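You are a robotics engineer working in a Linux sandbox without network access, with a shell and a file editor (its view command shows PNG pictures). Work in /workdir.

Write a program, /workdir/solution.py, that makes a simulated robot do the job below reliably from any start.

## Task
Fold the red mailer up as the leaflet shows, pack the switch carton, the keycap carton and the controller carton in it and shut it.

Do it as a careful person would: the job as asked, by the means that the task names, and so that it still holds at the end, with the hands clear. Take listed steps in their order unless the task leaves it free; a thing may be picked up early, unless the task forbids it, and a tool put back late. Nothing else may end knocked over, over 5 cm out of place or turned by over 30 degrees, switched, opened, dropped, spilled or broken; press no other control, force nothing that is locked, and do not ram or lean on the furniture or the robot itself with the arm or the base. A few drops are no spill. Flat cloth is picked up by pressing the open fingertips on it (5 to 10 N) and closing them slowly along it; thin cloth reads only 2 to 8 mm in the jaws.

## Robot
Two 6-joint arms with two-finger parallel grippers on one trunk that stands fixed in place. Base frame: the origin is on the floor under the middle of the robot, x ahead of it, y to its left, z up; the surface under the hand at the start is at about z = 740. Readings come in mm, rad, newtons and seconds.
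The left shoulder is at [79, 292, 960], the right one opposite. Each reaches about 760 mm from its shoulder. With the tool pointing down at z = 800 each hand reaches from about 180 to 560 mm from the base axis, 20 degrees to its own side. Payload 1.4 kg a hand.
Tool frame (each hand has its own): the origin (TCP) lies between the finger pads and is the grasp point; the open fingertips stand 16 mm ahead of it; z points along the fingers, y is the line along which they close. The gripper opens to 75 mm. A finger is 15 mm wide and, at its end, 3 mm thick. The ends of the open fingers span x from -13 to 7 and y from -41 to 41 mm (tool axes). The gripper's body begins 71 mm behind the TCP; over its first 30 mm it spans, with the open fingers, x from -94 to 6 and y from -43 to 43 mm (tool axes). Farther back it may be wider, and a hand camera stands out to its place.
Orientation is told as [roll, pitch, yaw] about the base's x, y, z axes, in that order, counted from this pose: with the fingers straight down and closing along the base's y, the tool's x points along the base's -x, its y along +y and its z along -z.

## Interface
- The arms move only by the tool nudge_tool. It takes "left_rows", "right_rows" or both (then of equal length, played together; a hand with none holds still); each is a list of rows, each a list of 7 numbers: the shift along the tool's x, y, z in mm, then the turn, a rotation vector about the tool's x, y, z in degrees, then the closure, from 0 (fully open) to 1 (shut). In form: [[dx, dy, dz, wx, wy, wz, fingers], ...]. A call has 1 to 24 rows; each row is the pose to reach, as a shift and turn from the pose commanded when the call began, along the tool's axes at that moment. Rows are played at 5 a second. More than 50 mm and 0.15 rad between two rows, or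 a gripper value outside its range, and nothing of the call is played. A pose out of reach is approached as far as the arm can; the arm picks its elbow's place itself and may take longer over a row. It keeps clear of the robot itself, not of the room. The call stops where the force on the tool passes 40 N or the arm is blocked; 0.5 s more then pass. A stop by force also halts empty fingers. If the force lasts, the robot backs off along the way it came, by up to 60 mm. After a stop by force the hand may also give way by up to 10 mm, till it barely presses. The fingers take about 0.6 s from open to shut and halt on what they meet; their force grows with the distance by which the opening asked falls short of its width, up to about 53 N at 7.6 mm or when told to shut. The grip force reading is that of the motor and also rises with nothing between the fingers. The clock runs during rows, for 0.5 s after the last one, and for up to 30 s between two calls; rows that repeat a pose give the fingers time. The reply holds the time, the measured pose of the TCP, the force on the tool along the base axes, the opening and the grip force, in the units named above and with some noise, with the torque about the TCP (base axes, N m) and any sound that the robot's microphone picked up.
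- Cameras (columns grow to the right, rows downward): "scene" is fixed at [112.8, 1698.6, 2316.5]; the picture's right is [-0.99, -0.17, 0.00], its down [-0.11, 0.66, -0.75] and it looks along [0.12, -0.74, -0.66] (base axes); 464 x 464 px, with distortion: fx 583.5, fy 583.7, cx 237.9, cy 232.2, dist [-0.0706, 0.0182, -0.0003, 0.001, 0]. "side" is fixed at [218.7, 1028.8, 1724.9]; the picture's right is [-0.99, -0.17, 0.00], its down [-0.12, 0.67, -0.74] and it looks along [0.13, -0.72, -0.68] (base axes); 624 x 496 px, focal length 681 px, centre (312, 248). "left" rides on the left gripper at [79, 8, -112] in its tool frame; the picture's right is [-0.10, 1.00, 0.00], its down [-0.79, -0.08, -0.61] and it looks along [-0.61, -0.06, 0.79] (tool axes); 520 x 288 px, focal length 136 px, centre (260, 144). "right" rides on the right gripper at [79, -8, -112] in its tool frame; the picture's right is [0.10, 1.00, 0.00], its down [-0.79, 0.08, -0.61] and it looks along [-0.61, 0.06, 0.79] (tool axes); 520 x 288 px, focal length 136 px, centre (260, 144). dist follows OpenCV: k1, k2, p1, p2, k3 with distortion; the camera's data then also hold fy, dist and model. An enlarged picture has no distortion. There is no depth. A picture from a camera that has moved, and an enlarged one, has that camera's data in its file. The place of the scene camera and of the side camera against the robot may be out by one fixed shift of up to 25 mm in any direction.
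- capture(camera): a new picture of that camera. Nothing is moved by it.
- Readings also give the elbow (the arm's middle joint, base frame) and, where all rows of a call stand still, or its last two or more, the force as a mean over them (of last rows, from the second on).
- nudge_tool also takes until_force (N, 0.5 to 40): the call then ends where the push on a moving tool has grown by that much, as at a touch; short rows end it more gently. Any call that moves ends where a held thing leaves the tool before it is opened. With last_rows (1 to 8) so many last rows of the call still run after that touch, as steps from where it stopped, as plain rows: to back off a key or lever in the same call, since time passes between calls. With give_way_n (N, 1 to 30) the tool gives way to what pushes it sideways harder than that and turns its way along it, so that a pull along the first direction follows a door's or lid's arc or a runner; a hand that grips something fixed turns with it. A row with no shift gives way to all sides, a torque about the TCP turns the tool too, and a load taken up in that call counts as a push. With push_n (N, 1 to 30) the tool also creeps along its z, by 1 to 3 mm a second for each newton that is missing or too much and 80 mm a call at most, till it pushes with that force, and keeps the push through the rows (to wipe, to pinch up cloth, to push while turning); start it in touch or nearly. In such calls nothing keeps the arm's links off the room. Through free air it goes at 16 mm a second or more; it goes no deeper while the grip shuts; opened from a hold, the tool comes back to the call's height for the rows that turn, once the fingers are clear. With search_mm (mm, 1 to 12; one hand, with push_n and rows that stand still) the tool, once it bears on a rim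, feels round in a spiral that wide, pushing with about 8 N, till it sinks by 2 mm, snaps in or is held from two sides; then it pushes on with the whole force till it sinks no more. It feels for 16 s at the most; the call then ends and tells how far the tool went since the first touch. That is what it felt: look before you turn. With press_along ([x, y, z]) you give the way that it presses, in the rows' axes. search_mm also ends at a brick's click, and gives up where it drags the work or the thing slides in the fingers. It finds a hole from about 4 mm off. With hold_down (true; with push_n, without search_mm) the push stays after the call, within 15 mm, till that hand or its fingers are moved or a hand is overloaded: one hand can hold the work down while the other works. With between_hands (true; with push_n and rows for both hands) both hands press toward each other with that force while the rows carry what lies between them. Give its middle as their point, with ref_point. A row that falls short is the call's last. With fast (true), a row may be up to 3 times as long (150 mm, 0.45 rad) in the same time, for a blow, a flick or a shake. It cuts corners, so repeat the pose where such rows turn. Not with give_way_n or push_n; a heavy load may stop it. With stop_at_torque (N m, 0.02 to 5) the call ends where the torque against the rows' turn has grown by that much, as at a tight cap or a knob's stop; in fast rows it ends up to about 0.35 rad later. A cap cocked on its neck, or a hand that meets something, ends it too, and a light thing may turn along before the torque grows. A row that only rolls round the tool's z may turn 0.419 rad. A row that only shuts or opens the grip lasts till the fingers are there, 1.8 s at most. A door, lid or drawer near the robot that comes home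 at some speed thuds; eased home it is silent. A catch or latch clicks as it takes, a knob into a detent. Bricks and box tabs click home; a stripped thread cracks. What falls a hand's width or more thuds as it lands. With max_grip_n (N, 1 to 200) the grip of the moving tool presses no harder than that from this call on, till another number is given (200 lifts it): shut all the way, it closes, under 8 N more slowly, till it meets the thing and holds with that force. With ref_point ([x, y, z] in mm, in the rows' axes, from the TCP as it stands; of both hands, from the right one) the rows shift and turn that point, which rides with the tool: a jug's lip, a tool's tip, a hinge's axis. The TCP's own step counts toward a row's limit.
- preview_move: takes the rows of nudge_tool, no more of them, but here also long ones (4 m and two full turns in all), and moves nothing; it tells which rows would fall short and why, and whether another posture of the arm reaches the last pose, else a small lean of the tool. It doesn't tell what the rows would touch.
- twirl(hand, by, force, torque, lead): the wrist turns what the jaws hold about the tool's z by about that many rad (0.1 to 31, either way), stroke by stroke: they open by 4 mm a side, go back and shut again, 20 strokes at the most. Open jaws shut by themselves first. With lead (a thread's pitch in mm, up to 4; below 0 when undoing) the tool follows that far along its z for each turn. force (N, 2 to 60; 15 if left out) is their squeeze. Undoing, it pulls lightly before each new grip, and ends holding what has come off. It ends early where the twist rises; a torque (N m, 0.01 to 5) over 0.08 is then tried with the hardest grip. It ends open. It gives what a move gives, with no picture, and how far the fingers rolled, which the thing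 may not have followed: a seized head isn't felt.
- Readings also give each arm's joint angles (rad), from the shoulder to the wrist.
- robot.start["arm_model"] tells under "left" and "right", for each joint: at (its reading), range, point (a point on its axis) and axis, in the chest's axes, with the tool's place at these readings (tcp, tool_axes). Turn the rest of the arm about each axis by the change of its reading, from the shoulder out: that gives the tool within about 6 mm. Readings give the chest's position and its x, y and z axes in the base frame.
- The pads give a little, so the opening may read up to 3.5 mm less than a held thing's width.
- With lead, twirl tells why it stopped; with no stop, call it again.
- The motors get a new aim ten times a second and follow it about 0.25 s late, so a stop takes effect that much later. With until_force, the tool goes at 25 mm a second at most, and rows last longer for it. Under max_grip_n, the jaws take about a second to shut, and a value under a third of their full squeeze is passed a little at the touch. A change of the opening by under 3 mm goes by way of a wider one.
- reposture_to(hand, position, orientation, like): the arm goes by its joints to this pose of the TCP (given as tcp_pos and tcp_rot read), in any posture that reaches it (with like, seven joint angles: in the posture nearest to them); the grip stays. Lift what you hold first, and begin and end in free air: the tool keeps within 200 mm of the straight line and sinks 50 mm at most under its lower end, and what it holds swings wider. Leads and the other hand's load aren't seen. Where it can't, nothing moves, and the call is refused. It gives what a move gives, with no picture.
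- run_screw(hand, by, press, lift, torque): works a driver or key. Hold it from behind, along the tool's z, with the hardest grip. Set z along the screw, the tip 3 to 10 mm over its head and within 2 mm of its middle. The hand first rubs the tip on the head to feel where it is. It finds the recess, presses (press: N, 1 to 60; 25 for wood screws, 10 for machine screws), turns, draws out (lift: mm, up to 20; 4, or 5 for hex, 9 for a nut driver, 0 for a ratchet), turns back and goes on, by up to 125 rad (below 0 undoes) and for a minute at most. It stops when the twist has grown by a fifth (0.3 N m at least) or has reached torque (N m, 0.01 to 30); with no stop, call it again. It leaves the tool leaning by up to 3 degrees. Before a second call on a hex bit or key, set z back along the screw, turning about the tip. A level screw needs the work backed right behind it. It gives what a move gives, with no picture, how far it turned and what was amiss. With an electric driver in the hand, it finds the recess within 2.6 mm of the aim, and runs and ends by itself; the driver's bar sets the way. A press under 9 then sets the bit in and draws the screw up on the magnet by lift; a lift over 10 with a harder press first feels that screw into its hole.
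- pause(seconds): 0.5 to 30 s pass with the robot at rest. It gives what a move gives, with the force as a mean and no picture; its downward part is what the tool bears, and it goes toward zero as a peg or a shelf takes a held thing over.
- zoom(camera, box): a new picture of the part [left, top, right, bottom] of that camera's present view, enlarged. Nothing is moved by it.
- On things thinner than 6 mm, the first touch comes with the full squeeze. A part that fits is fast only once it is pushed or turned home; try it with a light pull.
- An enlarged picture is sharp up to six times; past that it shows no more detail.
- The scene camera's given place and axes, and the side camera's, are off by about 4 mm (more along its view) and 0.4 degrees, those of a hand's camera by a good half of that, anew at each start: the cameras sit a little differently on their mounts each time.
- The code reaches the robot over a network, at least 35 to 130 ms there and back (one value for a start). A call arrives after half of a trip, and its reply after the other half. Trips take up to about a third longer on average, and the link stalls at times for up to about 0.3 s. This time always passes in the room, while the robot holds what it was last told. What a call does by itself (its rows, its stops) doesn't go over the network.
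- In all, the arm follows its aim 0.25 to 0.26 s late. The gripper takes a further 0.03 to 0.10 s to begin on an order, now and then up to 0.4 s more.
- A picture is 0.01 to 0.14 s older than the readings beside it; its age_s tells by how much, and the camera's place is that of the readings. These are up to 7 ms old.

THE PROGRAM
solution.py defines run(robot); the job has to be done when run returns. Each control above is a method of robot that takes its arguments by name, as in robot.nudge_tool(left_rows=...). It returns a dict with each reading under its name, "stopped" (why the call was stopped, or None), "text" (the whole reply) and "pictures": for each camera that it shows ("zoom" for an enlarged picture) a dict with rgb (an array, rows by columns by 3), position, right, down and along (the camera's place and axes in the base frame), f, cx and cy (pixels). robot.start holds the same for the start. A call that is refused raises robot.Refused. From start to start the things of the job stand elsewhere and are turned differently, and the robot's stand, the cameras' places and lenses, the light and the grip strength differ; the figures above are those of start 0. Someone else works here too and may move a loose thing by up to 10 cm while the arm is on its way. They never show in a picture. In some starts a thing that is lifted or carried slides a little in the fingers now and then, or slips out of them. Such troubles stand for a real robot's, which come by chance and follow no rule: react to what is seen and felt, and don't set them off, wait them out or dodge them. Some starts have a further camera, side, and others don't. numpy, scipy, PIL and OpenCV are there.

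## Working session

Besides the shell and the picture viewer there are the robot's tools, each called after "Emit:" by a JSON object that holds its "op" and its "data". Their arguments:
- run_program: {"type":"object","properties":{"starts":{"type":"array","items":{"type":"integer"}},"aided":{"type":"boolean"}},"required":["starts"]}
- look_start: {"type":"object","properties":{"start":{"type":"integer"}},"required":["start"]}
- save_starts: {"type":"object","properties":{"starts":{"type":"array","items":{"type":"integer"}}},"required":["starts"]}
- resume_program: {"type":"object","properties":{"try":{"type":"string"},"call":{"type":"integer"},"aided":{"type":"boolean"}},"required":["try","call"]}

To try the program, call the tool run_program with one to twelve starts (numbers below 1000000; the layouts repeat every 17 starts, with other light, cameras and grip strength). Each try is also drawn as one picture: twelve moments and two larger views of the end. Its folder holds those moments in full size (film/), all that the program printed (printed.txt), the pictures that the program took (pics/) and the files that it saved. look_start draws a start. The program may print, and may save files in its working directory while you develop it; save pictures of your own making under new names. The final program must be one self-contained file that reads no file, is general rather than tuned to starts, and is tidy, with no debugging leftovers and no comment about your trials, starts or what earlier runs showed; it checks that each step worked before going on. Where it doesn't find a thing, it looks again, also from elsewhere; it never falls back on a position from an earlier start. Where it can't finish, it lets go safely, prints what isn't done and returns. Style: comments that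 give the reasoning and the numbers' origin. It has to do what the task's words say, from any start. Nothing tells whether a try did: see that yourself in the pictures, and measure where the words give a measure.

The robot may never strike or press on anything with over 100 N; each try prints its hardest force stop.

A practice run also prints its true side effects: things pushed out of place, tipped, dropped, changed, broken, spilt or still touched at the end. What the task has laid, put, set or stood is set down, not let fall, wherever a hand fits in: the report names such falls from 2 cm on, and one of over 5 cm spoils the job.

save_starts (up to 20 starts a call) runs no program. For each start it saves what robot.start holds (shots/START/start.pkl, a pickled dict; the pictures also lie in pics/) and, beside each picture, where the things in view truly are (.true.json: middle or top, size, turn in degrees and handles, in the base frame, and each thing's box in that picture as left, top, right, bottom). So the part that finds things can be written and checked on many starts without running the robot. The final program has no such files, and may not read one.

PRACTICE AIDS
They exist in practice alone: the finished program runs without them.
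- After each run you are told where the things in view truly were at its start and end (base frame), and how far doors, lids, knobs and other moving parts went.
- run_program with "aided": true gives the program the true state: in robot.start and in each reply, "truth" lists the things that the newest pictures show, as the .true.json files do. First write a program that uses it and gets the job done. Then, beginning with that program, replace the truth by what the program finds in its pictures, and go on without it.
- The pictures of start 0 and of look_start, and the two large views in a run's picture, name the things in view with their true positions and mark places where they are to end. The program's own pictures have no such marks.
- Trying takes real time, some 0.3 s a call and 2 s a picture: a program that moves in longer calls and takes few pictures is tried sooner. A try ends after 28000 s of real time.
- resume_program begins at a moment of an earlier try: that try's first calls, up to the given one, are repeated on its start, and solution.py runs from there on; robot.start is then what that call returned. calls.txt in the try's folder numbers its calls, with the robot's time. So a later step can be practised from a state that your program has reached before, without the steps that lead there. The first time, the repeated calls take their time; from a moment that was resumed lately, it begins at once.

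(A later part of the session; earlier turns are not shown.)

Emit:
{"op": "run_program", "data": {"starts": [170,178,187,188,190,191,194,197,199,200,202,203], "aided": true}}

```text
start 170: the program ran to its end; ended at 658 s after 335 calls; force stops 0; side effects: none; picture: runs/102_start170/film.png
truly, at the start (base frame, mm): red mailer middle [309.0, 72.0, 741.0], turned -105.0 degrees; switch carton middle [330.0, 392.0, 749.0], turned 172.0 degrees; red mailer inside top [313.0, 71.0, 743.0], turned -105.0 degrees; keycap carton middle [537.0, -183.0, 748.0], turned -163.0 degrees; controller carton middle [434.0, -224.0, 748.0], turned -14.0 degrees; red mailer left wall top middle [348.0, 222.0, 741.0], turned to -0.0 degrees (shut 90.0, open 0.0); red mailer left outer wall middle [340.0, 190.0, 741.0], turned to -0.0 degrees (shut 90.0, open 0.0); red mailer right back ear middle [357.0, -57.0, 741.0], turned to 0.0 degrees (shut 90.0, open 0.0); red mailer left inner wall middle [357.0, 252.0, 741.0], turned to -0.0 degrees (shut 90.0, open 0.0); red mailer right wall top middle [270.0, -78.0, 741.0], turned to -0.0 degrees (shut 90.0, open 0.0); red mailer right outer wall middle [278.0, -47.0, 741.0], turned to -0.0 degrees (shut 90.0, open 0.0); red mailer right inner wall middle [262.0, -108.0, 741.0], turned to -0.0 degrees (shut 90.0, open 0.0); red mailer left back ear middle [414.0, 160.0, 741.0], turned to 0.0 degrees (shut 90.0, open 0.0); red mailer left front ear middle [261.0, 201.0, 741.0], turned to -0.0 degrees (shut 90.0, open 0.0); red mailer right lid wing middle [437.0, -69.0, 741.0], turned to 0.0 degrees (shut 90.0, open 0.0); red mailer right front ear middle [204.0, -17.0, 741.0], turned to -0.0 degrees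 (shut 90.0, open 0.0)
truly, at the end (base frame, mm): red mailer middle [442.0, -12.0, 741.0], turned -90.0 degrees; switch carton middle [443.0, 40.0, 752.0], turned 179.0 degrees; red mailer inside top [446.0, -12.0, 743.0], turned -90.0 degrees; keycap carton middle [444.0, -66.0, 751.0], turned -178.0 degrees; controller carton middle [440.0, -14.0, 751.0], turned 1.0 degrees; red mailer right wall top middle [442.0, -103.0, 800.0], turned to 86.9 degrees (shut 90.0, open 0.0); red mailer left wall top middle [441.0, 78.0, 800.0], turned to 86.1 degrees (shut 90.0, open 0.0); red mailer right outer wall middle [443.0, -106.0, 771.0], turned to 89.5 degrees (shut 90.0, open 0.0); red mailer right front ear middle [410.0, -103.0, 772.0], turned to 89.4 degrees (shut 90.0, open 0.0); red mailer left outer wall middle [441.0, 81.0, 771.0], turned to 89.5 degrees (shut 90.0, open 0.0); red mailer left front ear middle [409.0, 77.0, 772.0], turned to 89.4 degrees (shut 90.0, open 0.0); red mailer right inner wall middle [442.0, -99.0, 772.0], turned to 92.5 degrees (shut 90.0, open 0.0); red mailer right lid wing middle [443.0, -95.0, 776.0], turned to 88.7 degrees (shut 90.0, open 0.0); red mailer left inner wall middle [441.0, 74.0, 772.0], turned to 93.2 degrees (shut 90.0, open 0.0); red mailer left lid wing middle [442.0, 70.0, 776.0], turned to 88.9 degrees (shut 90.0, open 0.0); red mailer left back ear middle [470.0, 78.0, 769.0], turned to 89.4 degrees (shut 90.0, open 0.0)
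truly, parts that move: red mailer left wall top turns from 90 (shut) to 0 (open) degrees: -0 at the start, -0.2 to 90.4 on the way, 86.1 at the end; red mailer left outer wall turns from 90 (shut) to 0 (open) degrees: -0 at the start, -0.1 to 90.4 on the way, 89.5 at the end; red mailer right back ear turns from 90 (shut) to 0 (open) degrees: 0 at the start, -6.7 to 140.3 on the way, 89.5 at the end; red mailer left inner wall turns from 90 (shut) to 0 (open) degrees: -0 at the start, -0 to 112.4 on the way, 93.2 at the end; red mailer right wall top turns from 90 (shut) to 0 (open) degrees: -0 at the start, -0.2 to 88.8 on the way, 86.9 at the end; red mailer right outer wall turns from 90 (shut) to 0 (open) degrees: -0 at the start, -0 to 90.4 on the way, 89.5 at the end; red mailer right inner wall turns from 90 (shut) to 0 (open) degrees: -0 at the start, -0 to 109.8 on the way, 92.5 at the end; red mailer left back ear turns from 90 (shut) to 0 (open) degrees: 0 at the start, -6.7 to 140.1 on the way, 89.4 at the end
The mailer is folded, packed and shut.

start 178: the program ran to its end; ended at 617 s after 316 calls; force stops 0; side effects: none; picture: runs/102_start178/film.png
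truly, at the start (base frame, mm): red mailer middle [336.0, 47.0, 741.0], turned -117.0 degrees; switch carton middle [546.0, 211.0, 749.0], turned -101.0 degrees; red mailer inside top [340.0, 45.0, 743.0], turned -117.0 degrees; keycap carton middle [482.0, -353.0, 748.0], turned -162.0 degrees; controller carton middle [521.0, -196.0, 748.0], turned 172.0 degrees; red mailer front wall middle [265.0, 83.0, 741.0], turned to 0.0 degrees (shut 90.0, open 0.0); red mailer left outer wall middle [392.0, 156.0, 741.0], turned to -0.0 degrees (shut 90.0, open 0.0); red mailer left front ear middle [316.0, 183.0, 741.0], turned to -0.0 degrees (shut 90.0, open 0.0); red mailer back wall middle [408.0, 10.0, 741.0], turned to -0.0 degrees (shut 90.0, open 0.0); red mailer left wall top middle [406.0, 185.0, 741.0], turned to -0.0 degrees (shut 90.0, open 0.0); red mailer left back ear middle [458.0, 111.0, 741.0], turned to 0.0 degrees (shut 90.0, open 0.0); red mailer left inner wall middle [420.0, 213.0, 741.0], turned to -0.0 degrees (shut 90.0, open 0.0); red mailer right front ear middle [215.0, -18.0, 741.0], turned to -0.0 degrees (shut 90.0, open 0.0); red mailer right outer wall middle [281.0, -63.0, 741.0], turned to -0.0 degrees (shut 90.0, open 0.0); red mailer right back ear middle [356.0, -89.0, 741.0], turned to 0.0 degrees (shut 90.0, open 0.0); red mailer lid middle [479.0, -25.0, 741.0], turned to -0.0 degrees (shut 90.0, open 0.0)
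truly, at the end (base frame, mm): red mailer middle [447.0, 0.0, 741.0], turned -90.0 degrees; switch carton middle [449.0, 52.0, 752.0], turned 179.0 degrees; red mailer inside top [451.0, 0.0, 743.0], turned -90.0 degrees; keycap carton middle [447.0, -52.0, 751.0], turned -178.0 degrees; controller carton middle [443.0, 1.0, 751.0], turned -179.0 degrees; red mailer right wall top middle [447.0, -90.0, 799.0], turned to 91.9 degrees (shut 90.0, open 0.0); red mailer left wall top middle [446.0, 91.0, 800.0], turned to 85.8 degrees (shut 90.0, open 0.0); red mailer right outer wall middle [447.0, -93.0, 771.0], turned to 89.6 degrees (shut 90.0, open 0.0); red mailer right front ear middle [415.0, -90.0, 771.0], turned to 89.4 degrees (shut 90.0, open 0.0); red mailer left outer wall middle [446.0, 94.0, 771.0], turned to 89.5 degrees (shut 90.0, open 0.0); red mailer left front ear middle [414.0, 90.0, 771.0], turned to 89.4 degrees (shut 90.0, open 0.0); red mailer right inner wall middle [447.0, -86.0, 771.0], turned to 88.2 degrees (shut 90.0, open 0.0); red mailer left inner wall middle [446.0, 87.0, 772.0], turned to 93.4 degrees (shut 90.0, open 0.0); red mailer left lid wing middle [447.0, 83.0, 776.0], turned to 88.9 degrees (shut 90.0, open 0.0); red mailer right back ear middle [476.0, -89.0, 769.0], turned to 89.5 degrees (shut 90.0, open 0.0); red mailer left back ear middle [474.0, 91.0, 769.0], turned to 89.4 degrees (shut 90.0, open 0.0)
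truly, parts that move: red mailer front wall turns from 90 (shut) to 0 (open) degrees: 0 at the start, 0 to 140.2 on the way, 84.2 at the end; red mailer left outer wall turns from 90 (shut) to 0 (open) degrees: -0 at the start, -0.1 to 90.4 on the way, 89.5 at the end; red mailer left front ear turns from 90 (shut) to 0 (open) degrees: -0 at the start, -11.2 to 148.6 on the way, 89.4 at the end; red mailer back wall turns from 90 (shut) to 0 (open) degrees: -0 at the start, -0 to 91.3 on the way, 91.3 at the end; red mailer left wall top turns from 90 (shut) to 0 (open) degrees: -0 at the start, -0.2 to 93.2 on the way, 85.8 at the end; red mailer left back ear turns from 90 (shut) to 0 (open) degrees: 0 at the start, -6.6 to 140.4 on the way, 89.4 at the end; red mailer left inner wall turns from 90 (shut) to 0 (open) degrees: -0 at the start, -0 to 107.6 on the way, 93.4 at the end; red mailer right front ear turns from 90 (shut) to 0 (open) degrees: -0 at the start, -11.2 to 151.6 on the way, 89.4 at the end
The mailer is folded, packed and shut.

start 187: the program ran to its end; ended at 658 s after 333 calls; force stops 0; side effects: none; picture: runs/102_start187/film.png
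truly, at the start (base frame, mm): red mailer middle [309.0, 72.0, 741.0], turned -105.0 degrees; switch carton middle [330.0, 392.0, 749.0], turned 172.0 degrees; red mailer inside top [313.0, 71.0, 743.0], turned -105.0 degrees; keycap carton middle [537.0, -183.0, 748.0], turned -163.0 degrees; controller carton middle [434.0, -224.0, 748.0], turned -14.0 degrees; red mailer left outer wall middle [340.0, 190.0, 741.0], turned to -0.0 degrees (shut 90.0, open 0.0); red mailer left back ear middle [414.0, 160.0, 741.0], turned to 0.0 degrees (shut 90.0, open 0.0); red mailer left wall top middle [349.0, 222.0, 741.0], turned to -0.0 degrees (shut 90.0, open 0.0); red mailer left inner wall middle [357.0, 252.0, 741.0], turned to -0.0 degrees (shut 90.0, open 0.0); red mailer left front ear middle [261.0, 201.0, 741.0], turned to -0.0 degrees (shut 90.0, open 0.0); red mailer back wall middle [387.0, 51.0, 741.0], turned to -0.0 degrees (shut 90.0, open 0.0); red mailer right wall top middle [270.0, -78.0, 741.0], turned to -0.0 degrees (shut 90.0, open 0.0); red mailer left lid wing middle [490.0, 131.0, 741.0], turned to 0.0 degrees (shut 90.0, open 0.0); red mailer right inner wall middle [262.0, -108.0, 741.0], turned to -0.0 degrees (shut 90.0, open 0.0); red mailer right outer wall middle [278.0, -47.0, 741.0], turned to -0.0 degrees (shut 90.0, open 0.0); red mailer front wall middle [232.0, 92.0, 741.0], turned to 0.0 degrees (shut 90.0, open 0.0)
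truly, at the end (base frame, mm): red mailer middle [442.0, -6.0, 741.0], turned -90.0 degrees; switch carton middle [441.0, 48.0, 752.0], turned 179.0 degrees; red mailer inside top [446.0, -6.0, 743.0], turned -90.0 degrees; keycap carton middle [442.0, -58.0, 751.0], turned -179.0 degrees; controller carton middle [439.0, -5.0, 751.0], turned 1.0 degrees; red mailer right wall top middle [442.0, -97.0, 800.0], turned to 88.1 degrees (shut 90.0, open 0.0); red mailer left wall top middle [441.0, 84.0, 800.0], turned to 85.9 degrees (shut 90.0, open 0.0); red mailer right front ear middle [410.0, -97.0, 771.0], turned to 89.4 degrees (shut 90.0, open 0.0); red mailer right outer wall middle [442.0, -100.0, 771.0], turned to 89.6 degrees (shut 90.0, open 0.0); red mailer left outer wall middle [441.0, 87.0, 771.0], turned to 89.5 degrees (shut 90.0, open 0.0); red mailer left front ear middle [409.0, 84.0, 771.0], turned to 89.4 degrees (shut 90.0, open 0.0); red mailer right inner wall middle [442.0, -93.0, 772.0], turned to 92.4 degrees (shut 90.0, open 0.0); red mailer right lid wing middle [443.0, -89.0, 776.0], turned to 87.7 degrees (shut 90.0, open 0.0); red mailer left inner wall middle [441.0, 80.0, 772.0], turned to 93.4 degrees (shut 90.0, open 0.0); red mailer left lid wing middle [442.0, 76.0, 776.0], turned to 88.9 degrees (shut 90.0, open 0.0); red mailer left back ear middle [470.0, 84.0, 769.0], turned to 89.4 degrees (shut 90.0, open 0.0)
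truly, parts that move: red mailer left outer wall turns from 90 (shut) to 0 (open) degrees: -0 at the start, -0.1 to 90.4 on the way, 89.5 at the end; red mailer left back ear turns from 90 (shut) to 0 (open) degrees: 0 at the start, -6.7 to 140.7 on the way, 89.4 at the end; red mailer left wall top turns from 90 (shut) to 0 (open) degrees: -0 at the start, -0.2 to 92.5 on the way, 85.9 at the end; red mailer left inner wall turns from 90 (shut) to 0 (open) degrees: -0 at the start, -0 to 107.4 on the way, 93.4 at the end; red mailer left front ear turns from 90 (shut) to 0 (open) degrees: -0 at the start, -12.1 to 146.4 on the way, 89.4 at the end; red mailer back wall turns from 90 (shut) to 0 (open) degrees: -0 at the start, -0 to 91.3 on the way, 91.3 at the end; red mailer right wall top turns from 90 (shut) to 0 (open) degrees: -0 at the start, -0.2 to 91.9 on the way, 88.1 at the end; red mailer left lid wing turns from 90 (shut) to 0 (open) degrees: 0 at the start, -0.6 to 91.9 on the way, 88.9 at the end
The mailer is folded, packed and shut.

start 188: the program ran to its end; ended at 645 s after 324 calls; force stops 0; side effects: none; picture: runs/102_start188/film.png
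truly, at the start (base frame, mm): red mailer middle [280.0, -50.0, 741.0], turned -65.0 degrees; switch carton middle [542.0, 194.0, 749.0], turned 102.0 degrees; red mailer inside top [284.0, -48.0, 743.0], turned -65.0 degrees; keycap carton middle [513.0, -329.0, 748.0], turned -41.0 degrees; controller carton middle [401.0, -313.0, 748.0], turned -67.0 degrees; red mailer left outer wall middle [228.0, 61.0, 741.0], turned to -0.0 degrees (shut 90.0, open 0.0); red mailer left back ear middle [303.0, 85.0, 741.0], turned to 0.0 degrees (shut 90.0, open 0.0); red mailer back wall middle [353.0, -15.0, 741.0], turned to -0.0 degrees (shut 90.0, open 0.0); red mailer left wall top middle [214.0, 90.0, 741.0], turned to -0.0 degrees (shut 90.0, open 0.0); red mailer left front ear middle [161.0, 17.0, 741.0], turned to -0.0 degrees (shut 90.0, open 0.0); red mailer left inner wall middle [200.0, 118.0, 741.0], turned to -0.0 degrees (shut 90.0, open 0.0); red mailer front wall middle [208.0, -85.0, 741.0], turned to 0.0 degrees (shut 90.0, open 0.0); red mailer left lid wing middle [380.0, 112.0, 741.0], turned to 0.0 degrees (shut 90.0, open 0.0); red mailer lid middle [424.0, 19.0, 741.0], turned to -0.0 degrees (shut 90.0, open 0.0); red mailer right inner wall middle [361.0, -218.0, 741.0], turned to -0.0 degrees (shut 90.0, open 0.0); red mailer right wall top middle [347.0, -190.0, 741.0], turned to -0.0 degrees (shut 90.0, open 0.0)
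truly, at the end (base frame, mm): red mailer middle [424.0, -7.0, 741.0], turned -92.0 degrees; switch carton middle [427.0, 45.0, 752.0], turned -2.0 degrees; red mailer inside top [428.0, -7.0, 743.0], turned -92.0 degrees; keycap carton middle [425.0, -59.0, 751.0], turned -1.0 degrees; controller carton middle [423.0, -5.0, 751.0], turned -1.0 degrees; red mailer right wall top middle [421.0, -97.0, 799.0], turned to 94.2 degrees (shut 90.0, open 0.0); red mailer left wall top middle [427.0, 84.0, 800.0], turned to 86.4 degrees (shut 90.0, open 0.0); red mailer right outer wall middle [421.0, -100.0, 771.0], turned to 89.5 degrees (shut 90.0, open 0.0); red mailer left front ear middle [396.0, 85.0, 771.0], turned to 89.4 degrees (shut 90.0, open 0.0); red mailer left outer wall middle [428.0, 87.0, 771.0], turned to 89.5 degrees (shut 90.0, open 0.0); red mailer right front ear middle [390.0, -96.0, 771.0], turned to 89.4 degrees (shut 90.0, open 0.0); red mailer right lid wing middle [422.0, -89.0, 776.0], turned to 88.7 degrees (shut 90.0, open 0.0); red mailer right inner wall middle [421.0, -93.0, 771.0], turned to 85.2 degrees (shut 90.0, open 0.0); red mailer left inner wall middle [427.0, 80.0, 772.0], turned to 92.9 degrees (shut 90.0, open 0.0); red mailer left lid wing middle [428.0, 76.0, 776.0], turned to 88.9 degrees (shut 90.0, open 0.0); red mailer right back ear middle [449.0, -98.0, 769.0], turned to 89.5 degrees (shut 90.0, open 0.0)
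truly, parts that move: red mailer left outer wall turns from 90 (shut) to 0 (open) degrees: -0 at the start, -0.1 to 90.4 on the way, 89.5 at the end; red mailer left back ear turns from 90 (shut) to 0 (open) degrees: 0 at the start, -6.7 to 141.8 on the way, 89.4 at the end; red mailer back wall turns from 90 (shut) to 0 (open) degrees: -0 at the start, -0 to 91.3 on the way, 91.3 at the end; red mailer left wall top turns from 90 (shut) to 0 (open) degrees: -0 at the start, -0.2 to 95.4 on the way, 86.4 at the end; red mailer left front ear turns from 90 (shut) to 0 (open) degrees: -0 at the start, -13.1 to 151.4 on the way, 89.4 at the end; red mailer left inner wall turns from 90 (shut) to 0 (open) degrees: -0 at the start, -0.1 to 110.7 on the way, 92.9 at the end; red mailer front wall turns from 90 (shut) to 0 (open) degrees: 0 at the start, 0 to 141.1 on the way, 85 at the end; red mailer left lid wing turns from 90 (shut) to 0 (open) degrees: 0 at the start, -0.3 to 92.5 on the way, 88.9 at the end
The mailer is folded, packed and shut.

start 190: the program ran to its end; ended at 637 s after 323 calls; force stops 0; side effects: none; picture: runs/102_start190/film.png
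truly, at the start (base frame, mm): red mailer middle [313.0, 25.0, 741.0], turned -89.0 degrees; switch carton middle [493.0, 246.0, 749.0], turned -125.0 degrees; red mailer inside top [317.0, 25.0, 743.0], turned -89.0 degrees; keycap carton middle [352.0, -318.0, 748.0], turned -103.0 degrees; controller carton middle [471.0, -212.0, 748.0], turned -173.0 degrees; red mailer left outer wall middle [309.0, 147.0, 741.0], turned to -0.0 degrees (shut 90.0, open 0.0); red mailer left wall top middle [309.0, 180.0, 741.0], turned to -0.0 degrees (shut 90.0, open 0.0); red mailer left back ear middle [389.0, 139.0, 741.0], turned to 0.0 degrees (shut 90.0, open 0.0); red mailer left front ear middle [231.0, 135.0, 741.0], turned to -0.0 degrees (shut 90.0, open 0.0); red mailer back wall middle [393.0, 27.0, 741.0], turned to -0.0 degrees (shut 90.0, open 0.0); red mailer left inner wall middle [308.0, 211.0, 741.0], turned to -0.0 degrees (shut 90.0, open 0.0); red mailer front wall middle [232.0, 23.0, 741.0], turned to 0.0 degrees (shut 90.0, open 0.0); red mailer left lid wing middle [470.0, 132.0, 741.0], turned to 0.0 degrees (shut 90.0, open 0.0); red mailer lid middle [472.0, 29.0, 741.0], turned to -0.0 degrees (shut 90.0, open 0.0); red mailer right outer wall middle [316.0, -97.0, 741.0], turned to -0.0 degrees (shut 90.0, open 0.0); red mailer right back ear middle [394.0, -85.0, 741.0], turned to 0.0 degrees (shut 90.0, open 0.0)
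truly, at the end (base frame, mm): red mailer middle [423.0, -1.0, 741.0], turned -88.0 degrees; switch carton middle [422.0, 52.0, 752.0], turned -179.0 degrees; red mailer inside top [427.0, -1.0, 743.0], turned -88.0 degrees; keycap carton middle [424.0, -55.0, 751.0], turned -176.0 degrees; controller carton middle [419.0, -1.0, 751.0], turned -178.0 degrees; red mailer left wall top middle [420.0, 89.0, 800.0], turned to 86.8 degrees (shut 90.0, open 0.0); red mailer right wall top middle [426.0, -91.0, 799.0], turned to 94.4 degrees (shut 90.0, open 0.0); red mailer left outer wall middle [420.0, 92.0, 771.0], turned to 89.5 degrees (shut 90.0, open 0.0); red mailer right front ear middle [395.0, -92.0, 771.0], turned to 89.4 degrees (shut 90.0, open 0.0); red mailer right outer wall middle [427.0, -95.0, 771.0], turned to 89.6 degrees (shut 90.0, open 0.0); red mailer left front ear middle [388.0, 88.0, 771.0], turned to 89.4 degrees (shut 90.0, open 0.0); red mailer left inner wall middle [420.0, 85.0, 772.0], turned to 92.5 degrees (shut 90.0, open 0.0); red mailer left lid wing middle [421.0, 81.0, 776.0], turned to 88.9 degrees (shut 90.0, open 0.0); red mailer right lid wing middle [427.0, -84.0, 776.0], turned to 87.9 degrees (shut 90.0, open 0.0); red mailer right inner wall middle [426.0, -88.0, 771.0], turned to 85.8 degrees (shut 90.0, open 0.0); red mailer left back ear middle [448.0, 90.0, 769.0], turned to 89.4 degrees (shut 90.0, open 0.0)
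truly, parts that move: red mailer left outer wall turns from 90 (shut) to 0 (open) degrees: -0 at the start, -0.1 to 90.4 on the way, 89.5 at the end; red mailer left wall top turns from 90 (shut) to 0 (open) degrees: -0 at the start, -0.2 to 94 on the way, 86.8 at the end; red mailer left back ear turns from 90 (shut) to 0 (open) degrees: 0 at the start, -6.7 to 141.9 on the way, 89.4 at the end; red mailer left front ear turns from 90 (shut) to 0 (open) degrees: -0 at the start, -13 to 149.6 on the way, 89.4 at the end; red mailer back wall turns from 90 (shut) to 0 (open) degrees: -0 at the start, -0 to 91.3 on the way, 91.3 at the end; red mailer left inner wall turns from 90 (shut) to 0 (open) degrees: -0 at the start, -0.1 to 110.9 on the way, 92.5 at the end; red mailer front wall turns from 90 (shut) to 0 (open) degrees: 0 at the start, 0 to 141.1 on the way, 85 at the end; red mailer left lid wing turns from 90 (shut) to 0 (open) degrees: 0 at the start, -0.7 to 90.8 on the way, 88.9 at the end
The mailer is folded, packed and shut.

start 191: the program ran to its end; ended at 666 s after 334 calls; force stops 0; side effects: none; picture: runs/102_start191/film.png
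truly, at the start (base frame, mm): red mailer middle [339.0, -17.0, 741.0], turned -67.0 degrees; switch carton middle [428.0, 232.0, 749.0], turned -150.0 degrees; red mailer inside top [343.0, -16.0, 743.0], turned -67.0 degrees; keycap carton middle [439.0, -286.0, 748.0], turned 158.0 degrees; controller carton middle [204.0, -381.0, 748.0], turned 86.0 degrees; red mailer left front ear middle [222.0, 55.0, 741.0], turned to -0.0 degrees (shut 90.0, open 0.0); red mailer left outer wall middle [291.0, 95.0, 741.0], turned to -0.0 degrees (shut 90.0, open 0.0); red mailer left wall top middle [278.0, 125.0, 741.0], turned to -0.0 degrees (shut 90.0, open 0.0); red mailer front wall middle [266.0, -49.0, 741.0], turned to 0.0 degrees (shut 90.0, open 0.0); red mailer left inner wall middle [266.0, 154.0, 741.0], turned to -0.0 degrees (shut 90.0, open 0.0); red mailer left back ear middle [368.0, 117.0, 741.0], turned to 0.0 degrees (shut 90.0, open 0.0); red mailer back wall middle [414.0, 15.0, 741.0], turned to -0.0 degrees (shut 90.0, open 0.0); red mailer right front ear middle [311.0, -152.0, 741.0], turned to -0.0 degrees (shut 90.0, open 0.0); red mailer left lid wing middle [446.0, 140.0, 741.0], turned to 0.0 degrees (shut 90.0, open 0.0); red mailer right outer wall middle [388.0, -130.0, 741.0], turned to -0.0 degrees (shut 90.0, open 0.0); red mailer right wall top middle [400.0, -160.0, 741.0], turned to -0.0 degrees (shut 90.0, open 0.0)
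truly, at the end (base frame, mm): red mailer middle [426.0, 0.0, 741.0], turned -88.0 degrees; switch carton middle [425.0, 55.0, 752.0], turned -179.0 degrees; red mailer inside top [430.0, 0.0, 743.0], turned -88.0 degrees; keycap carton middle [428.0, -54.0, 751.0], turned -176.0 degrees; controller carton middle [422.0, 2.0, 751.0], turned 2.0 degrees; red mailer left wall top middle [424.0, 90.0, 800.0], turned to 87.1 degrees (shut 90.0, open 0.0); red mailer right wall top middle [429.0, -90.0, 800.0], turned to 88.0 degrees (shut 90.0, open 0.0); red mailer left outer wall middle [424.0, 93.0, 771.0], turned to 89.5 degrees (shut 90.0, open 0.0); red mailer right front ear middle [396.0, -91.0, 771.0], turned to 89.4 degrees (shut 90.0, open 0.0); red mailer left front ear middle [392.0, 89.0, 771.0], turned to 89.4 degrees (shut 90.0, open 0.0); red mailer right outer wall middle [429.0, -94.0, 771.0], turned to 89.6 degrees (shut 90.0, open 0.0); red mailer left inner wall middle [424.0, 86.0, 772.0], turned to 92.2 degrees (shut 90.0, open 0.0); red mailer left lid wing middle [425.0, 82.0, 776.0], turned to 88.9 degrees (shut 90.0, open 0.0); red mailer right inner wall middle [428.0, -87.0, 772.0], turned to 92.4 degrees (shut 90.0, open 0.0); red mailer right lid wing middle [429.0, -83.0, 776.0], turned to 87.7 degrees (shut 90.0, open 0.0); red mailer left back ear middle [452.0, 91.0, 769.0], turned to 89.4 degrees (shut 90.0, open 0.0)
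truly, parts that move: red mailer left front ear turns from 90 (shut) to 0 (open) degrees: -0 at the start, -13.4 to 152.6 on the way, 89.4 at the end; red mailer left outer wall turns from 90 (shut) to 0 (open) degrees: -0 at the start, -0.1 to 90.4 on the way, 89.5 at the end; red mailer left wall top turns from 90 (shut) to 0 (open) degrees: -0 at the start, -0.2 to 95.7 on the way, 87.1 at the end; red mailer front wall turns from 90 (shut) to 0 (open) degrees: 0 at the start, 0 to 141.2 on the way, 83.5 at the end; red mailer left inner wall turns from 90 (shut) to 0 (open) degrees: -0 at the start, -0.1 to 110.7 on the way, 92.2 at the end; red mailer left back ear turns from 90 (shut) to 0 (open) degrees: 0 at the start, -6.7 to 140.9 on the way, 89.4 at the end; red mailer back wall turns from 90 (shut) to 0 (open) degrees: -0 at the start, -0 to 91.3 on the way, 91.3 at the end; red mailer right front ear turns from 90 (shut) to 0 (open) degrees: -0 at the start, -13.4 to 150 on the way, 89.4 at the end
The mailer is folded, packed and shut.

start 194: the program ran to its end; ended at 703 s after 347 calls; force stops 0; side effects: none; picture: runs/102_start194/film.png
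truly, at the start (base frame, mm): red mailer middle [390.0, -100.0, 741.0], turned 30.0 degrees; switch carton middle [564.0, 121.0, 749.0], turned -76.0 degrees; red mailer inside top [388.0, -97.0, 743.0], turned 30.0 degrees; keycap carton middle [475.0, -419.0, 748.0], turned -166.0 degrees; controller carton middle [343.0, -302.0, 748.0], turned -64.0 degrees; red mailer left front ear middle [331.0, -224.0, 741.0], turned to -0.0 degrees (shut 90.0, open 0.0); red mailer left wall top middle [255.0, -177.0, 741.0], turned to -0.0 degrees (shut 90.0, open 0.0); red mailer left inner wall middle [228.0, -192.0, 741.0], turned to -0.0 degrees (shut 90.0, open 0.0); red mailer left outer wall middle [283.0, -161.0, 741.0], turned to -0.0 degrees (shut 90.0, open 0.0); red mailer front wall middle [429.0, -170.0, 741.0], turned to 0.0 degrees (shut 90.0, open 0.0); red mailer left back ear middle [253.0, -87.0, 741.0], turned to 0.0 degrees (shut 90.0, open 0.0); red mailer tuck flap middle [274.0, 104.0, 741.0], turned to -0.0 degrees (shut 90.0, open 0.0); red mailer back wall middle [350.0, -30.0, 741.0], turned to -0.0 degrees (shut 90.0, open 0.0); red mailer right lid wing middle [401.0, 90.0, 741.0], turned to 0.0 degrees (shut 90.0, open 0.0); red mailer right front ear middle [527.0, -114.0, 741.0], turned to -0.0 degrees (shut 90.0, open 0.0); red mailer left lid wing middle [221.0, -12.0, 741.0], turned to 0.0 degrees (shut 90.0, open 0.0)
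truly, at the end (base frame, mm): red mailer middle [434.0, -5.0, 741.0], turned -90.0 degrees; switch carton middle [434.0, 48.0, 752.0], turned 1.0 degrees; red mailer inside top [438.0, -5.0, 743.0], turned -90.0 degrees; keycap carton middle [437.0, -57.0, 751.0], turned -178.0 degrees; controller carton middle [431.0, -5.0, 751.0], turned 1.0 degrees; red mailer left wall top middle [434.0, 85.0, 800.0], turned to 87.1 degrees (shut 90.0, open 0.0); red mailer right wall top middle [434.0, -95.0, 799.0], turned to 94.4 degrees (shut 90.0, open 0.0); red mailer right front ear middle [403.0, -96.0, 771.0], turned to 89.4 degrees (shut 90.0, open 0.0); red mailer left outer wall middle [434.0, 88.0, 771.0], turned to 89.5 degrees (shut 90.0, open 0.0); red mailer right outer wall middle [434.0, -99.0, 771.0], turned to 89.5 degrees (shut 90.0, open 0.0); red mailer left front ear middle [402.0, 85.0, 771.0], turned to 89.4 degrees (shut 90.0, open 0.0); red mailer left inner wall middle [434.0, 81.0, 772.0], turned to 92.2 degrees (shut 90.0, open 0.0); red mailer left lid wing middle [435.0, 77.0, 776.0], turned to 88.9 degrees (shut 90.0, open 0.0); red mailer right lid wing middle [435.0, -88.0, 776.0], turned to 88.7 degrees (shut 90.0, open 0.0); red mailer right inner wall middle [434.0, -92.0, 771.0], turned to 85.1 degrees (shut 90.0, open 0.0); red mailer left back ear middle [462.0, 85.0, 769.0], turned to 89.4 degrees (shut 90.0, open 0.0)
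truly, parts that move: red mailer left front ear turns from 90 (shut) to 0 (open) degrees: -0 at the start, -12.9 to 149.5 on the way, 89.4 at the end; red mailer left wall top turns from 90 (shut) to 0 (open) degrees: -0 at the start, -0.2 to 95.2 on the way, 87.1 at the end; red mailer left inner wall turns from 90 (shut) to 0 (open) degrees: -0 at the start, -0 to 111.3 on the way, 92.2 at the end; red mailer left outer wall turns from 90 (shut) to 0 (open) degrees: -0 at the start, -0.1 to 90.4 on the way, 89.5 at the end; red mailer front wall turns from 90 (shut) to 0 (open) degrees: 0 at the start, 0 to 141 on the way, 85 at the end; red mailer left back ear turns from 90 (shut) to 0 (open) degrees: 0 at the start, -6.7 to 140.3 on the way, 89.4 at the end; red mailer tuck flap turns from 90 (shut) to 0 (open) degrees: -0 at the start, -1.3 to 113.8 on the way, 88.1 at the end; red mailer back wall turns from 90 (shut) to 0 (open) degrees: -0 at the start, -0 to 91.3 on the way, 91.3 at the end
The mailer is folded, packed and shut.

start 197: the program ran to its end; ended at 655 s after 344 calls; force stops 1, the hardest at 40 N; side effects: none; picture: runs/102_start197/film.png
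truly, at the start (base frame, mm): red mailer middle [297.0, -37.0, 741.0], turned -95.0 degrees; switch carton middle [447.0, 299.0, 749.0], turned 53.0 degrees; red mailer inside top [301.0, -38.0, 743.0], turned -95.0 degrees; keycap carton middle [494.0, -269.0, 748.0], turned 56.0 degrees; controller carton middle [220.0, -316.0, 748.0], turned 38.0 degrees; red mailer left outer wall middle [308.0, 85.0, 741.0], turned to -0.0 degrees (shut 90.0, open 0.0); red mailer left wall top middle [311.0, 117.0, 741.0], turned to -0.0 degrees (shut 90.0, open 0.0); red mailer left inner wall middle [314.0, 148.0, 741.0], turned to -0.0 degrees (shut 90.0, open 0.0); red mailer left back ear middle [386.0, 67.0, 741.0], turned to 0.0 degrees (shut 90.0, open 0.0); red mailer left front ear middle [229.0, 82.0, 741.0], turned to -0.0 degrees (shut 90.0, open 0.0); red mailer right inner wall middle [279.0, -223.0, 741.0], turned to -0.0 degrees (shut 90.0, open 0.0); red mailer right wall top middle [282.0, -192.0, 741.0], turned to -0.0 degrees (shut 90.0, open 0.0); red mailer right outer wall middle [285.0, -159.0, 741.0], turned to -0.0 degrees (shut 90.0, open 0.0); red mailer right back ear middle [365.0, -157.0, 741.0], turned to 0.0 degrees (shut 90.0, open 0.0); red mailer back wall middle [377.0, -45.0, 741.0], turned to -0.0 degrees (shut 90.0, open 0.0); red mailer left lid wing middle [465.0, 50.0, 741.0], turned to 0.0 degrees (shut 90.0, open 0.0)
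truly, at the end (base frame, mm): red mailer middle [424.0, -12.0, 741.0], turned -90.0 degrees; switch carton middle [426.0, 42.0, 752.0], turned -2.0 degrees; red mailer inside top [428.0, -12.0, 743.0], turned -90.0 degrees; keycap carton middle [422.0, -64.0, 751.0], turned 2.0 degrees; controller carton middle [420.0, -12.0, 751.0], turned 0.0 degrees; red mailer left wall top middle [425.0, 78.0, 800.0], turned to 88.0 degrees (shut 90.0, open 0.0); red mailer right wall top middle [424.0, -102.0, 799.0], turned to 92.0 degrees (shut 90.0, open 0.0); red mailer left outer wall middle [425.0, 82.0, 771.0], turned to 89.5 degrees (shut 90.0, open 0.0); red mailer right outer wall middle [424.0, -105.0, 771.0], turned to 89.5 degrees (shut 90.0, open 0.0); red mailer right front ear middle [392.0, -102.0, 771.0], turned to 89.4 degrees (shut 90.0, open 0.0); red mailer left front ear middle [393.0, 79.0, 771.0], turned to 89.4 degrees (shut 90.0, open 0.0); red mailer left inner wall middle [425.0, 75.0, 772.0], turned to 91.3 degrees (shut 90.0, open 0.0); red mailer right inner wall middle [424.0, -99.0, 771.0], turned to 88.1 degrees (shut 90.0, open 0.0); red mailer right lid wing middle [425.0, -95.0, 776.0], turned to 88.0 degrees (shut 90.0, open 0.0); red mailer left lid wing middle [426.0, 71.0, 776.0], turned to 88.9 degrees (shut 90.0, open 0.0); red mailer left back ear middle [453.0, 78.0, 769.0], turned to 89.4 degrees (shut 90.0, open 0.0)
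truly, parts that move: red mailer left outer wall turns from 90 (shut) to 0 (open) degrees: -0 at the start, -0.1 to 90.4 on the way, 89.5 at the end; red mailer left wall top turns from 90 (shut) to 0 (open) degrees: -0 at the start, -0.2 to 90.7 on the way, 88 at the end; red mailer left inner wall turns from 90 (shut) to 0 (open) degrees: -0 at the start, -0.1 to 111.2 on the way, 91.3 at the end; red mailer left back ear turns from 90 (shut) to 0 (open) degrees: 0 at the start, -6.5 to 141.3 on the way, 89.4 at the end; red mailer left front ear turns from 90 (shut) to 0 (open) degrees: -0 at the start, -12.8 to 147.4 on the way, 89.4 at the end; red mailer right inner wall turns from 90 (shut) to 0 (open) degrees: -0 at the start, -0 to 109.3 on the way, 88.1 at the end; red mailer right wall top turns from 90 (shut) to 0 (open) degrees: -0 at the start, -0.2 to 93.2 on the way, 92 at the end; red mailer right outer wall turns from 90 (shut) to 0 (open) degrees: -0 at the start, -0 to 90.4 on the way, 89.5 at the end
While trying to roll the left side wall: stopped in row 6 (left hand): the force on the tool passed its limit at 40 N (the readings are from after the stop); the commanded pose is now the measured one
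The mailer is folded, packed and shut.

start 199: the program ran to its end; ended at 647 s after 324 calls; force stops 0; side effects: none; picture: runs/102_start199/film.png
truly, at the start (base frame, mm): red mailer middle [363.0, 6.0, 741.0], turned -132.0 degrees; switch carton middle [469.0, 347.0, 749.0], turned -4.0 degrees; red mailer inside top [366.0, 3.0, 743.0], turned -132.0 degrees; keycap carton middle [483.0, -300.0, 748.0], turned -73.0 degrees; controller carton middle [387.0, -328.0, 748.0], turned -169.0 degrees; red mailer right back ear middle [346.0, -131.0, 741.0], turned to 0.0 degrees (shut 90.0, open 0.0); red mailer right wall top middle [259.0, -109.0, 741.0], turned to -0.0 degrees (shut 90.0, open 0.0); red mailer right inner wall middle [238.0, -132.0, 741.0], turned to -0.0 degrees (shut 90.0, open 0.0); red mailer right outer wall middle [281.0, -85.0, 741.0], turned to -0.0 degrees (shut 90.0, open 0.0); red mailer front wall middle [304.0, 60.0, 741.0], turned to 0.0 degrees (shut 90.0, open 0.0); red mailer right lid wing middle [412.0, -178.0, 741.0], turned to 0.0 degrees (shut 90.0, open 0.0); red mailer right front ear middle [229.0, -24.0, 741.0], turned to -0.0 degrees (shut 90.0, open 0.0); red mailer left front ear middle [381.0, 142.0, 741.0], turned to -0.0 degrees (shut 90.0, open 0.0); red mailer back wall middle [423.0, -49.0, 741.0], turned to -0.0 degrees (shut 90.0, open 0.0); red mailer lid middle [481.0, -102.0, 741.0], turned to -0.0 degrees (shut 90.0, open 0.0); red mailer left outer wall middle [446.0, 96.0, 741.0], turned to -0.0 degrees (shut 90.0, open 0.0)
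truly, at the end (base frame, mm): red mailer middle [448.0, 8.0, 741.0], turned -87.0 degrees; switch carton middle [448.0, 61.0, 752.0], turned 2.0 degrees; red mailer inside top [452.0, 8.0, 743.0], turned -87.0 degrees; keycap carton middle [449.0, -47.0, 751.0], turned 3.0 degrees; controller carton middle [450.0, 8.0, 751.0], turned -177.0 degrees; red mailer right wall top middle [452.0, -82.0, 799.0], turned to 92.6 degrees (shut 90.0, open 0.0); red mailer left wall top middle [444.0, 98.0, 800.0], turned to 86.1 degrees (shut 90.0, open 0.0); red mailer right front ear middle [420.0, -84.0, 771.0], turned to 89.4 degrees (shut 90.0, open 0.0); red mailer right outer wall middle [452.0, -86.0, 771.0], turned to 89.6 degrees (shut 90.0, open 0.0); red mailer left outer wall middle [443.0, 101.0, 771.0], turned to 89.5 degrees (shut 90.0, open 0.0); red mailer left front ear middle [412.0, 96.0, 771.0], turned to 89.4 degrees (shut 90.0, open 0.0); red mailer right inner wall middle [452.0, -79.0, 771.0], turned to 87.8 degrees (shut 90.0, open 0.0); red mailer right lid wing middle [452.0, -75.0, 776.0], turned to 87.7 degrees (shut 90.0, open 0.0); red mailer left inner wall middle [444.0, 94.0, 772.0], turned to 93.2 degrees (shut 90.0, open 0.0); red mailer left lid wing middle [445.0, 90.0, 776.0], turned to 88.9 degrees (shut 90.0, open 0.0); red mailer left back ear middle [472.0, 99.0, 769.0], turned to 89.5 degrees (shut 90.0, open 0.0)
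truly, parts that move: red mailer right back ear turns from 90 (shut) to 0 (open) degrees: 0 at the start, -6.7 to 142.9 on the way, 89.5 at the end; red mailer right wall top turns from 90 (shut) to 0 (open) degrees: -0 at the start, -0.2 to 93 on the way, 92.6 at the end; red mailer right inner wall turns from 90 (shut) to 0 (open) degrees: -0 at the start, -0 to 111.5 on the way, 87.8 at the end; red mailer right outer wall turns from 90 (shut) to 0 (open) degrees: -0 at the start, -0 to 90.4 on the way, 89.6 at the end; red mailer front wall turns from 90 (shut) to 0 (open) degrees: 0 at the start, 0 to 141 on the way, 84.4 at the end; red mailer right lid wing turns from 90 (shut) to 0 (open) degrees: 0 at the start, 0 to 90.3 on the way, 87.7 at the end; red mailer right front ear turns from 90 (shut) to 0 (open) degrees: -0 at the start, -12.8 to 146.9 on the way, 89.4 at the end; red mailer left front ear turns from 90 (shut) to 0 (open) degrees: -0 at the start, -12.8 to 150.8 on the way, 89.4 at the end
The mailer is folded, packed and shut.

start 200: the program ran to its end; ended at 615 s after 317 calls; force stops 0; side effects: none; picture: runs/102_start200/film.png
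truly, at the start (base frame, mm): red mailer middle [303.0, 30.0, 741.0], turned -76.0 degrees; switch carton middle [605.0, 250.0, 749.0], turned 71.0 degrees; red mailer inside top [307.0, 31.0, 743.0], turned -76.0 degrees; keycap carton middle [465.0, -274.0, 748.0], turned 127.0 degrees; controller carton middle [263.0, -231.0, 748.0], turned -102.0 degrees; red mailer right inner wall middle [349.0, -150.0, 741.0], turned to -0.0 degrees (shut 90.0, open 0.0); red mailer left outer wall middle [273.0, 149.0, 741.0], turned to -0.0 degrees (shut 90.0, open 0.0); red mailer left back ear middle [352.0, 159.0, 741.0], turned to 0.0 degrees (shut 90.0, open 0.0); red mailer right wall top middle [341.0, -120.0, 741.0], turned to -0.0 degrees (shut 90.0, open 0.0); red mailer left wall top middle [265.0, 180.0, 741.0], turned to -0.0 degrees (shut 90.0, open 0.0); red mailer back wall middle [381.0, 50.0, 741.0], turned to -0.0 degrees (shut 90.0, open 0.0); red mailer right outer wall middle [333.0, -89.0, 741.0], turned to -0.0 degrees (shut 90.0, open 0.0); red mailer left front ear middle [199.0, 120.0, 741.0], turned to -0.0 degrees (shut 90.0, open 0.0); red mailer left inner wall middle [257.0, 211.0, 741.0], turned to -0.0 degrees (shut 90.0, open 0.0); red mailer front wall middle [225.0, 11.0, 741.0], turned to 0.0 degrees (shut 90.0, open 0.0); red mailer left lid wing middle [432.0, 169.0, 741.0], turned to 0.0 degrees (shut 90.0, open 0.0)
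truly, at the end (base frame, mm): red mailer middle [440.0, -2.0, 741.0], turned -89.0 degrees; switch carton middle [440.0, 50.0, 752.0], turned 0.0 degrees; red mailer inside top [444.0, -2.0, 743.0], turned -89.0 degrees; keycap carton middle [441.0, -55.0, 751.0], turned -179.0 degrees; controller carton middle [440.0, -3.0, 751.0], turned -178.0 degrees; red mailer left wall top middle [438.0, 88.0, 800.0], turned to 85.4 degrees (shut 90.0, open 0.0); red mailer right wall top middle [441.0, -92.0, 799.0], turned to 91.4 degrees (shut 90.0, open 0.0); red mailer left front ear middle [406.0, 87.0, 771.0], turned to 89.4 degrees (shut 90.0, open 0.0); red mailer left outer wall middle [438.0, 91.0, 771.0], turned to 89.5 degrees (shut 90.0, open 0.0); red mailer right front ear middle [409.0, -93.0, 771.0], turned to 89.4 degrees (shut 90.0, open 0.0); red mailer right outer wall middle [441.0, -96.0, 771.0], turned to 89.5 degrees (shut 90.0, open 0.0); red mailer left inner wall middle [438.0, 84.0, 772.0], turned to 93.9 degrees (shut 90.0, open 0.0); red mailer left lid wing middle [439.0, 80.0, 776.0], turned to 88.9 degrees (shut 90.0, open 0.0); red mailer right inner wall middle [441.0, -89.0, 771.0], turned to 88.5 degrees (shut 90.0, open 0.0); red mailer right lid wing middle [442.0, -85.0, 776.0], turned to 88.3 degrees (shut 90.0, open 0.0); red mailer left back ear middle [467.0, 88.0, 769.0], turned to 89.5 degrees (shut 90.0, open 0.0)
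truly, parts that move: red mailer right inner wall turns from 90 (shut) to 0 (open) degrees: -0 at the start, -0 to 111.9 on the way, 88.5 at the end; red mailer left outer wall turns from 90 (shut) to 0 (open) degrees: -0 at the start, -0.1 to 90.4 on the way, 89.5 at the end; red mailer left back ear turns from 90 (shut) to 0 (open) degrees: 0 at the start, -6.5 to 141 on the way, 89.5 at the end; red mailer right wall top turns from 90 (shut) to 0 (open) degrees: -0 at the start, -0.2 to 91.4 on the way, 91.4 at the end; red mailer left wall top turns from 90 (shut) to 0 (open) degrees: -0 at the start, -0.2 to 91.3 on the way, 85.4 at the end; red mailer back wall turns from 90 (shut) to 0 (open) degrees: -0 at the start, -0 to 91.3 on the way, 91.3 at the end; red mailer right outer wall turns from 90 (shut) to 0 (open) degrees: -0 at the start, -0 to 90.4 on the way, 89.5 at the end; red mailer left front ear turns from 90 (shut) to 0 (open) degrees: -0 at the start, -10.2 to 151.1 on the way, 89.4 at the end
The mailer is folded, packed and shut.

start 202: the program ran to its end; ended at 632 s after 325 calls; force stops 0; side effects: none; picture: runs/102_start202/film.png
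truly, at the start (base frame, mm): red mailer middle [411.0, 97.0, 741.0], turned -89.0 degrees; switch carton middle [637.0, 331.0, 749.0], turned -59.0 degrees; red mailer inside top [415.0, 97.0, 743.0], turned -89.0 degrees; keycap carton middle [496.0, -133.0, 748.0], turned 67.0 degrees; controller carton middle [586.0, -184.0, 748.0], turned 20.0 degrees; red mailer right front ear middle [334.0, -18.0, 741.0], turned to -0.0 degrees (shut 90.0, open 0.0); red mailer right inner wall middle [415.0, -89.0, 741.0], turned to -0.0 degrees (shut 90.0, open 0.0); red mailer right wall top middle [415.0, -58.0, 741.0], turned to -0.0 degrees (shut 90.0, open 0.0); red mailer left front ear middle [329.0, 207.0, 741.0], turned to -0.0 degrees (shut 90.0, open 0.0); red mailer right outer wall middle [414.0, -26.0, 741.0], turned to -0.0 degrees (shut 90.0, open 0.0); red mailer front wall middle [331.0, 95.0, 741.0], turned to 0.0 degrees (shut 90.0, open 0.0); red mailer left outer wall middle [408.0, 219.0, 741.0], turned to -0.0 degrees (shut 90.0, open 0.0); red mailer left wall top middle [407.0, 252.0, 741.0], turned to -0.0 degrees (shut 90.0, open 0.0); red mailer left inner wall middle [406.0, 283.0, 741.0], turned to -0.0 degrees (shut 90.0, open 0.0); red mailer right back ear middle [493.0, -14.0, 741.0], turned to 0.0 degrees (shut 90.0, open 0.0); red mailer left back ear middle [487.0, 211.0, 741.0], turned to 0.0 degrees (shut 90.0, open 0.0)
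truly, at the end (base frame, mm): red mailer middle [447.0, 0.0, 741.0], turned -89.0 degrees; switch carton middle [444.0, 53.0, 752.0], turned 0.0 degrees; red mailer inside top [451.0, 0.0, 743.0], turned -89.0 degrees; keycap carton middle [449.0, -53.0, 751.0], turned 3.0 degrees; controller carton middle [445.0, 1.0, 751.0], turned 1.0 degrees; red mailer left wall top middle [445.0, 90.0, 800.0], turned to 87.0 degrees (shut 90.0, open 0.0); red mailer right wall top middle [449.0, -90.0, 799.0], turned to 94.2 degrees (shut 90.0, open 0.0); red mailer right front ear middle [417.0, -91.0, 771.0], turned to 89.4 degrees (shut 90.0, open 0.0); red mailer right outer wall middle [449.0, -93.0, 771.0], turned to 89.6 degrees (shut 90.0, open 0.0); red mailer left outer wall middle [445.0, 94.0, 771.0], turned to 89.5 degrees (shut 90.0, open 0.0); red mailer left front ear middle [413.0, 89.0, 771.0], turned to 89.4 degrees (shut 90.0, open 0.0); red mailer right lid wing middle [450.0, -83.0, 776.0], turned to 87.7 degrees (shut 90.0, open 0.0); red mailer left inner wall middle [445.0, 86.0, 772.0], turned to 92.3 degrees (shut 90.0, open 0.0); red mailer right inner wall middle [449.0, -87.0, 771.0], turned to 86.2 degrees (shut 90.0, open 0.0); red mailer left lid wing middle [446.0, 82.0, 776.0], turned to 88.9 degrees (shut 90.0, open 0.0); red mailer left back ear middle [473.0, 91.0, 769.0], turned to 89.4 degrees (shut 90.0, open 0.0)
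truly, parts that move: red mailer right front ear turns from 90 (shut) to 0 (open) degrees: -0 at the start, -12.3 to 149.9 on the way, 89.4 at the end; red mailer right inner wall turns from 90 (shut) to 0 (open) degrees: -0 at the start, -0 to 109.9 on the way, 86.2 at the end; red mailer right wall top turns from 90 (shut) to 0 (open) degrees: -0 at the start, -0.2 to 94.2 on the way, 94.2 at the end; red mailer left front ear turns from 90 (shut) to 0 (open) degrees: -0 at the start, -12.3 to 147.6 on the way, 89.4 at the end; red mailer right outer wall turns from 90 (shut) to 0 (open) degrees: -0 at the start, -0 to 90.4 on the way, 89.6 at the end; red mailer front wall turns from 90 (shut) to 0 (open) degrees: 0 at the start, 0 to 140.7 on the way, 84.8 at the end; red mailer left outer wall turns from 90 (shut) to 0 (open) degrees: -0 at the start, -0.1 to 90.4 on the way, 89.5 at the end; red mailer left wall top turns from 90 (shut) to 0 (open) degrees: -0 at the start, -0.2 to 93.9 on the way, 87 at the end
The mailer is folded, packed and shut.

start 203: the program ran to its end; ended at 635 s after 315 calls; force stops 0; side effects: none; picture: runs/102_start203/film.png
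truly, at the start (base frame, mm): red mailer middle [352.0, 54.0, 741.0], turned -105.0 degrees; switch carton middle [611.0, 299.0, 749.0], turned -78.0 degrees; red mailer inside top [356.0, 53.0, 743.0], turned -105.0 degrees; keycap carton middle [521.0, -307.0, 748.0], turned 53.0 degrees; controller carton middle [425.0, -283.0, 748.0], turned 36.0 degrees; red mailer front wall middle [274.0, 75.0, 741.0], turned to 0.0 degrees (shut 90.0, open 0.0); red mailer right inner wall middle [303.0, -126.0, 741.0], turned to -0.0 degrees (shut 90.0, open 0.0); red mailer right wall top middle [311.0, -96.0, 741.0], turned to -0.0 degrees (shut 90.0, open 0.0); red mailer left front ear middle [305.0, 183.0, 741.0], turned to -0.0 degrees (shut 90.0, open 0.0); red mailer right back ear middle [399.0, -75.0, 741.0], turned to 0.0 degrees (shut 90.0, open 0.0); red mailer left outer wall middle [384.0, 172.0, 741.0], turned to -0.0 degrees (shut 90.0, open 0.0); red mailer right outer wall middle [320.0, -65.0, 741.0], turned to -0.0 degrees (shut 90.0, open 0.0); red mailer left wall top middle [392.0, 203.0, 741.0], turned to -0.0 degrees (shut 90.0, open 0.0); red mailer back wall middle [430.0, 33.0, 741.0], turned to -0.0 degrees (shut 90.0, open 0.0); red mailer right lid wing middle [479.0, -88.0, 741.0], turned to 0.0 degrees (shut 90.0, open 0.0); red mailer left back ear middle [457.0, 142.0, 741.0], turned to 0.0 degrees (shut 90.0, open 0.0)
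truly, at the end (base frame, mm): red mailer middle [451.0, 6.0, 741.0], turned -88.0 degrees; switch carton middle [449.0, 60.0, 752.0], turned 1.0 degrees; red mailer inside top [455.0, 6.0, 743.0], turned -88.0 degrees; keycap carton middle [456.0, -47.0, 751.0], turned 4.0 degrees; controller carton middle [455.0, 6.0, 751.0], turned 2.0 degrees; red mailer right wall top middle [454.0, -85.0, 799.0], turned to 91.0 degrees (shut 90.0, open 0.0); red mailer left wall top middle [447.0, 96.0, 800.0], turned to 86.0 degrees (shut 90.0, open 0.0); red mailer right front ear middle [422.0, -86.0, 771.0], turned to 89.4 degrees (shut 90.0, open 0.0); red mailer right outer wall middle [454.0, -88.0, 771.0], turned to 89.6 degrees (shut 90.0, open 0.0); red mailer left outer wall middle [447.0, 99.0, 771.0], turned to 89.5 degrees (shut 90.0, open 0.0); red mailer left front ear middle [415.0, 94.0, 771.0], turned to 89.4 degrees (shut 90.0, open 0.0); red mailer right inner wall middle [454.0, -81.0, 771.0], turned to 89.4 degrees (shut 90.0, open 0.0); red mailer right lid wing middle [455.0, -77.0, 776.0], turned to 87.7 degrees (shut 90.0, open 0.0); red mailer left inner wall middle [448.0, 92.0, 772.0], turned to 93.3 degrees (shut 90.0, open 0.0); red mailer left lid wing middle [449.0, 88.0, 776.0], turned to 88.9 degrees (shut 90.0, open 0.0); red mailer left back ear middle [476.0, 97.0, 769.0], turned to 89.5 degrees (shut 90.0, open 0.0)
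truly, parts that move: red mailer front wall turns from 90 (shut) to 0 (open) degrees: 0 at the start, 0 to 140.7 on the way, 83.9 at the end; red mailer right inner wall turns from 90 (shut) to 0 (open) degrees: -0 at the start, -0 to 103.3 on the way, 89.4 at the end; red mailer right wall top turns from 90 (shut) to 0 (open) degrees: -0 at the start, -0.3 to 92.6 on the way, 91 at the end; red mailer left front ear turns from 90 (shut) to 0 (open) degrees: -0 at the start, -12.2 to 148.9 on the way, 89.4 at the end; red mailer right back ear turns from 90 (shut) to 0 (open) degrees: 0 at the start, -6.2 to 141.8 on the way, 89.5 at the end; red mailer left outer wall turns from 90 (shut) to 0 (open) degrees: -0 at the start, -0.1 to 90.4 on the way, 89.5 at the end; red mailer right outer wall turns from 90 (shut) to 0 (open) degrees: -0 at the start, -0 to 90.4 on the way, 89.6 at the end; red mailer left wall top turns from 90 (shut) to 0 (open) degrees: -0 at the start, -0.2 to 93.9 on the way, 86 at the end
The mailer is folded, packed and shut.
```

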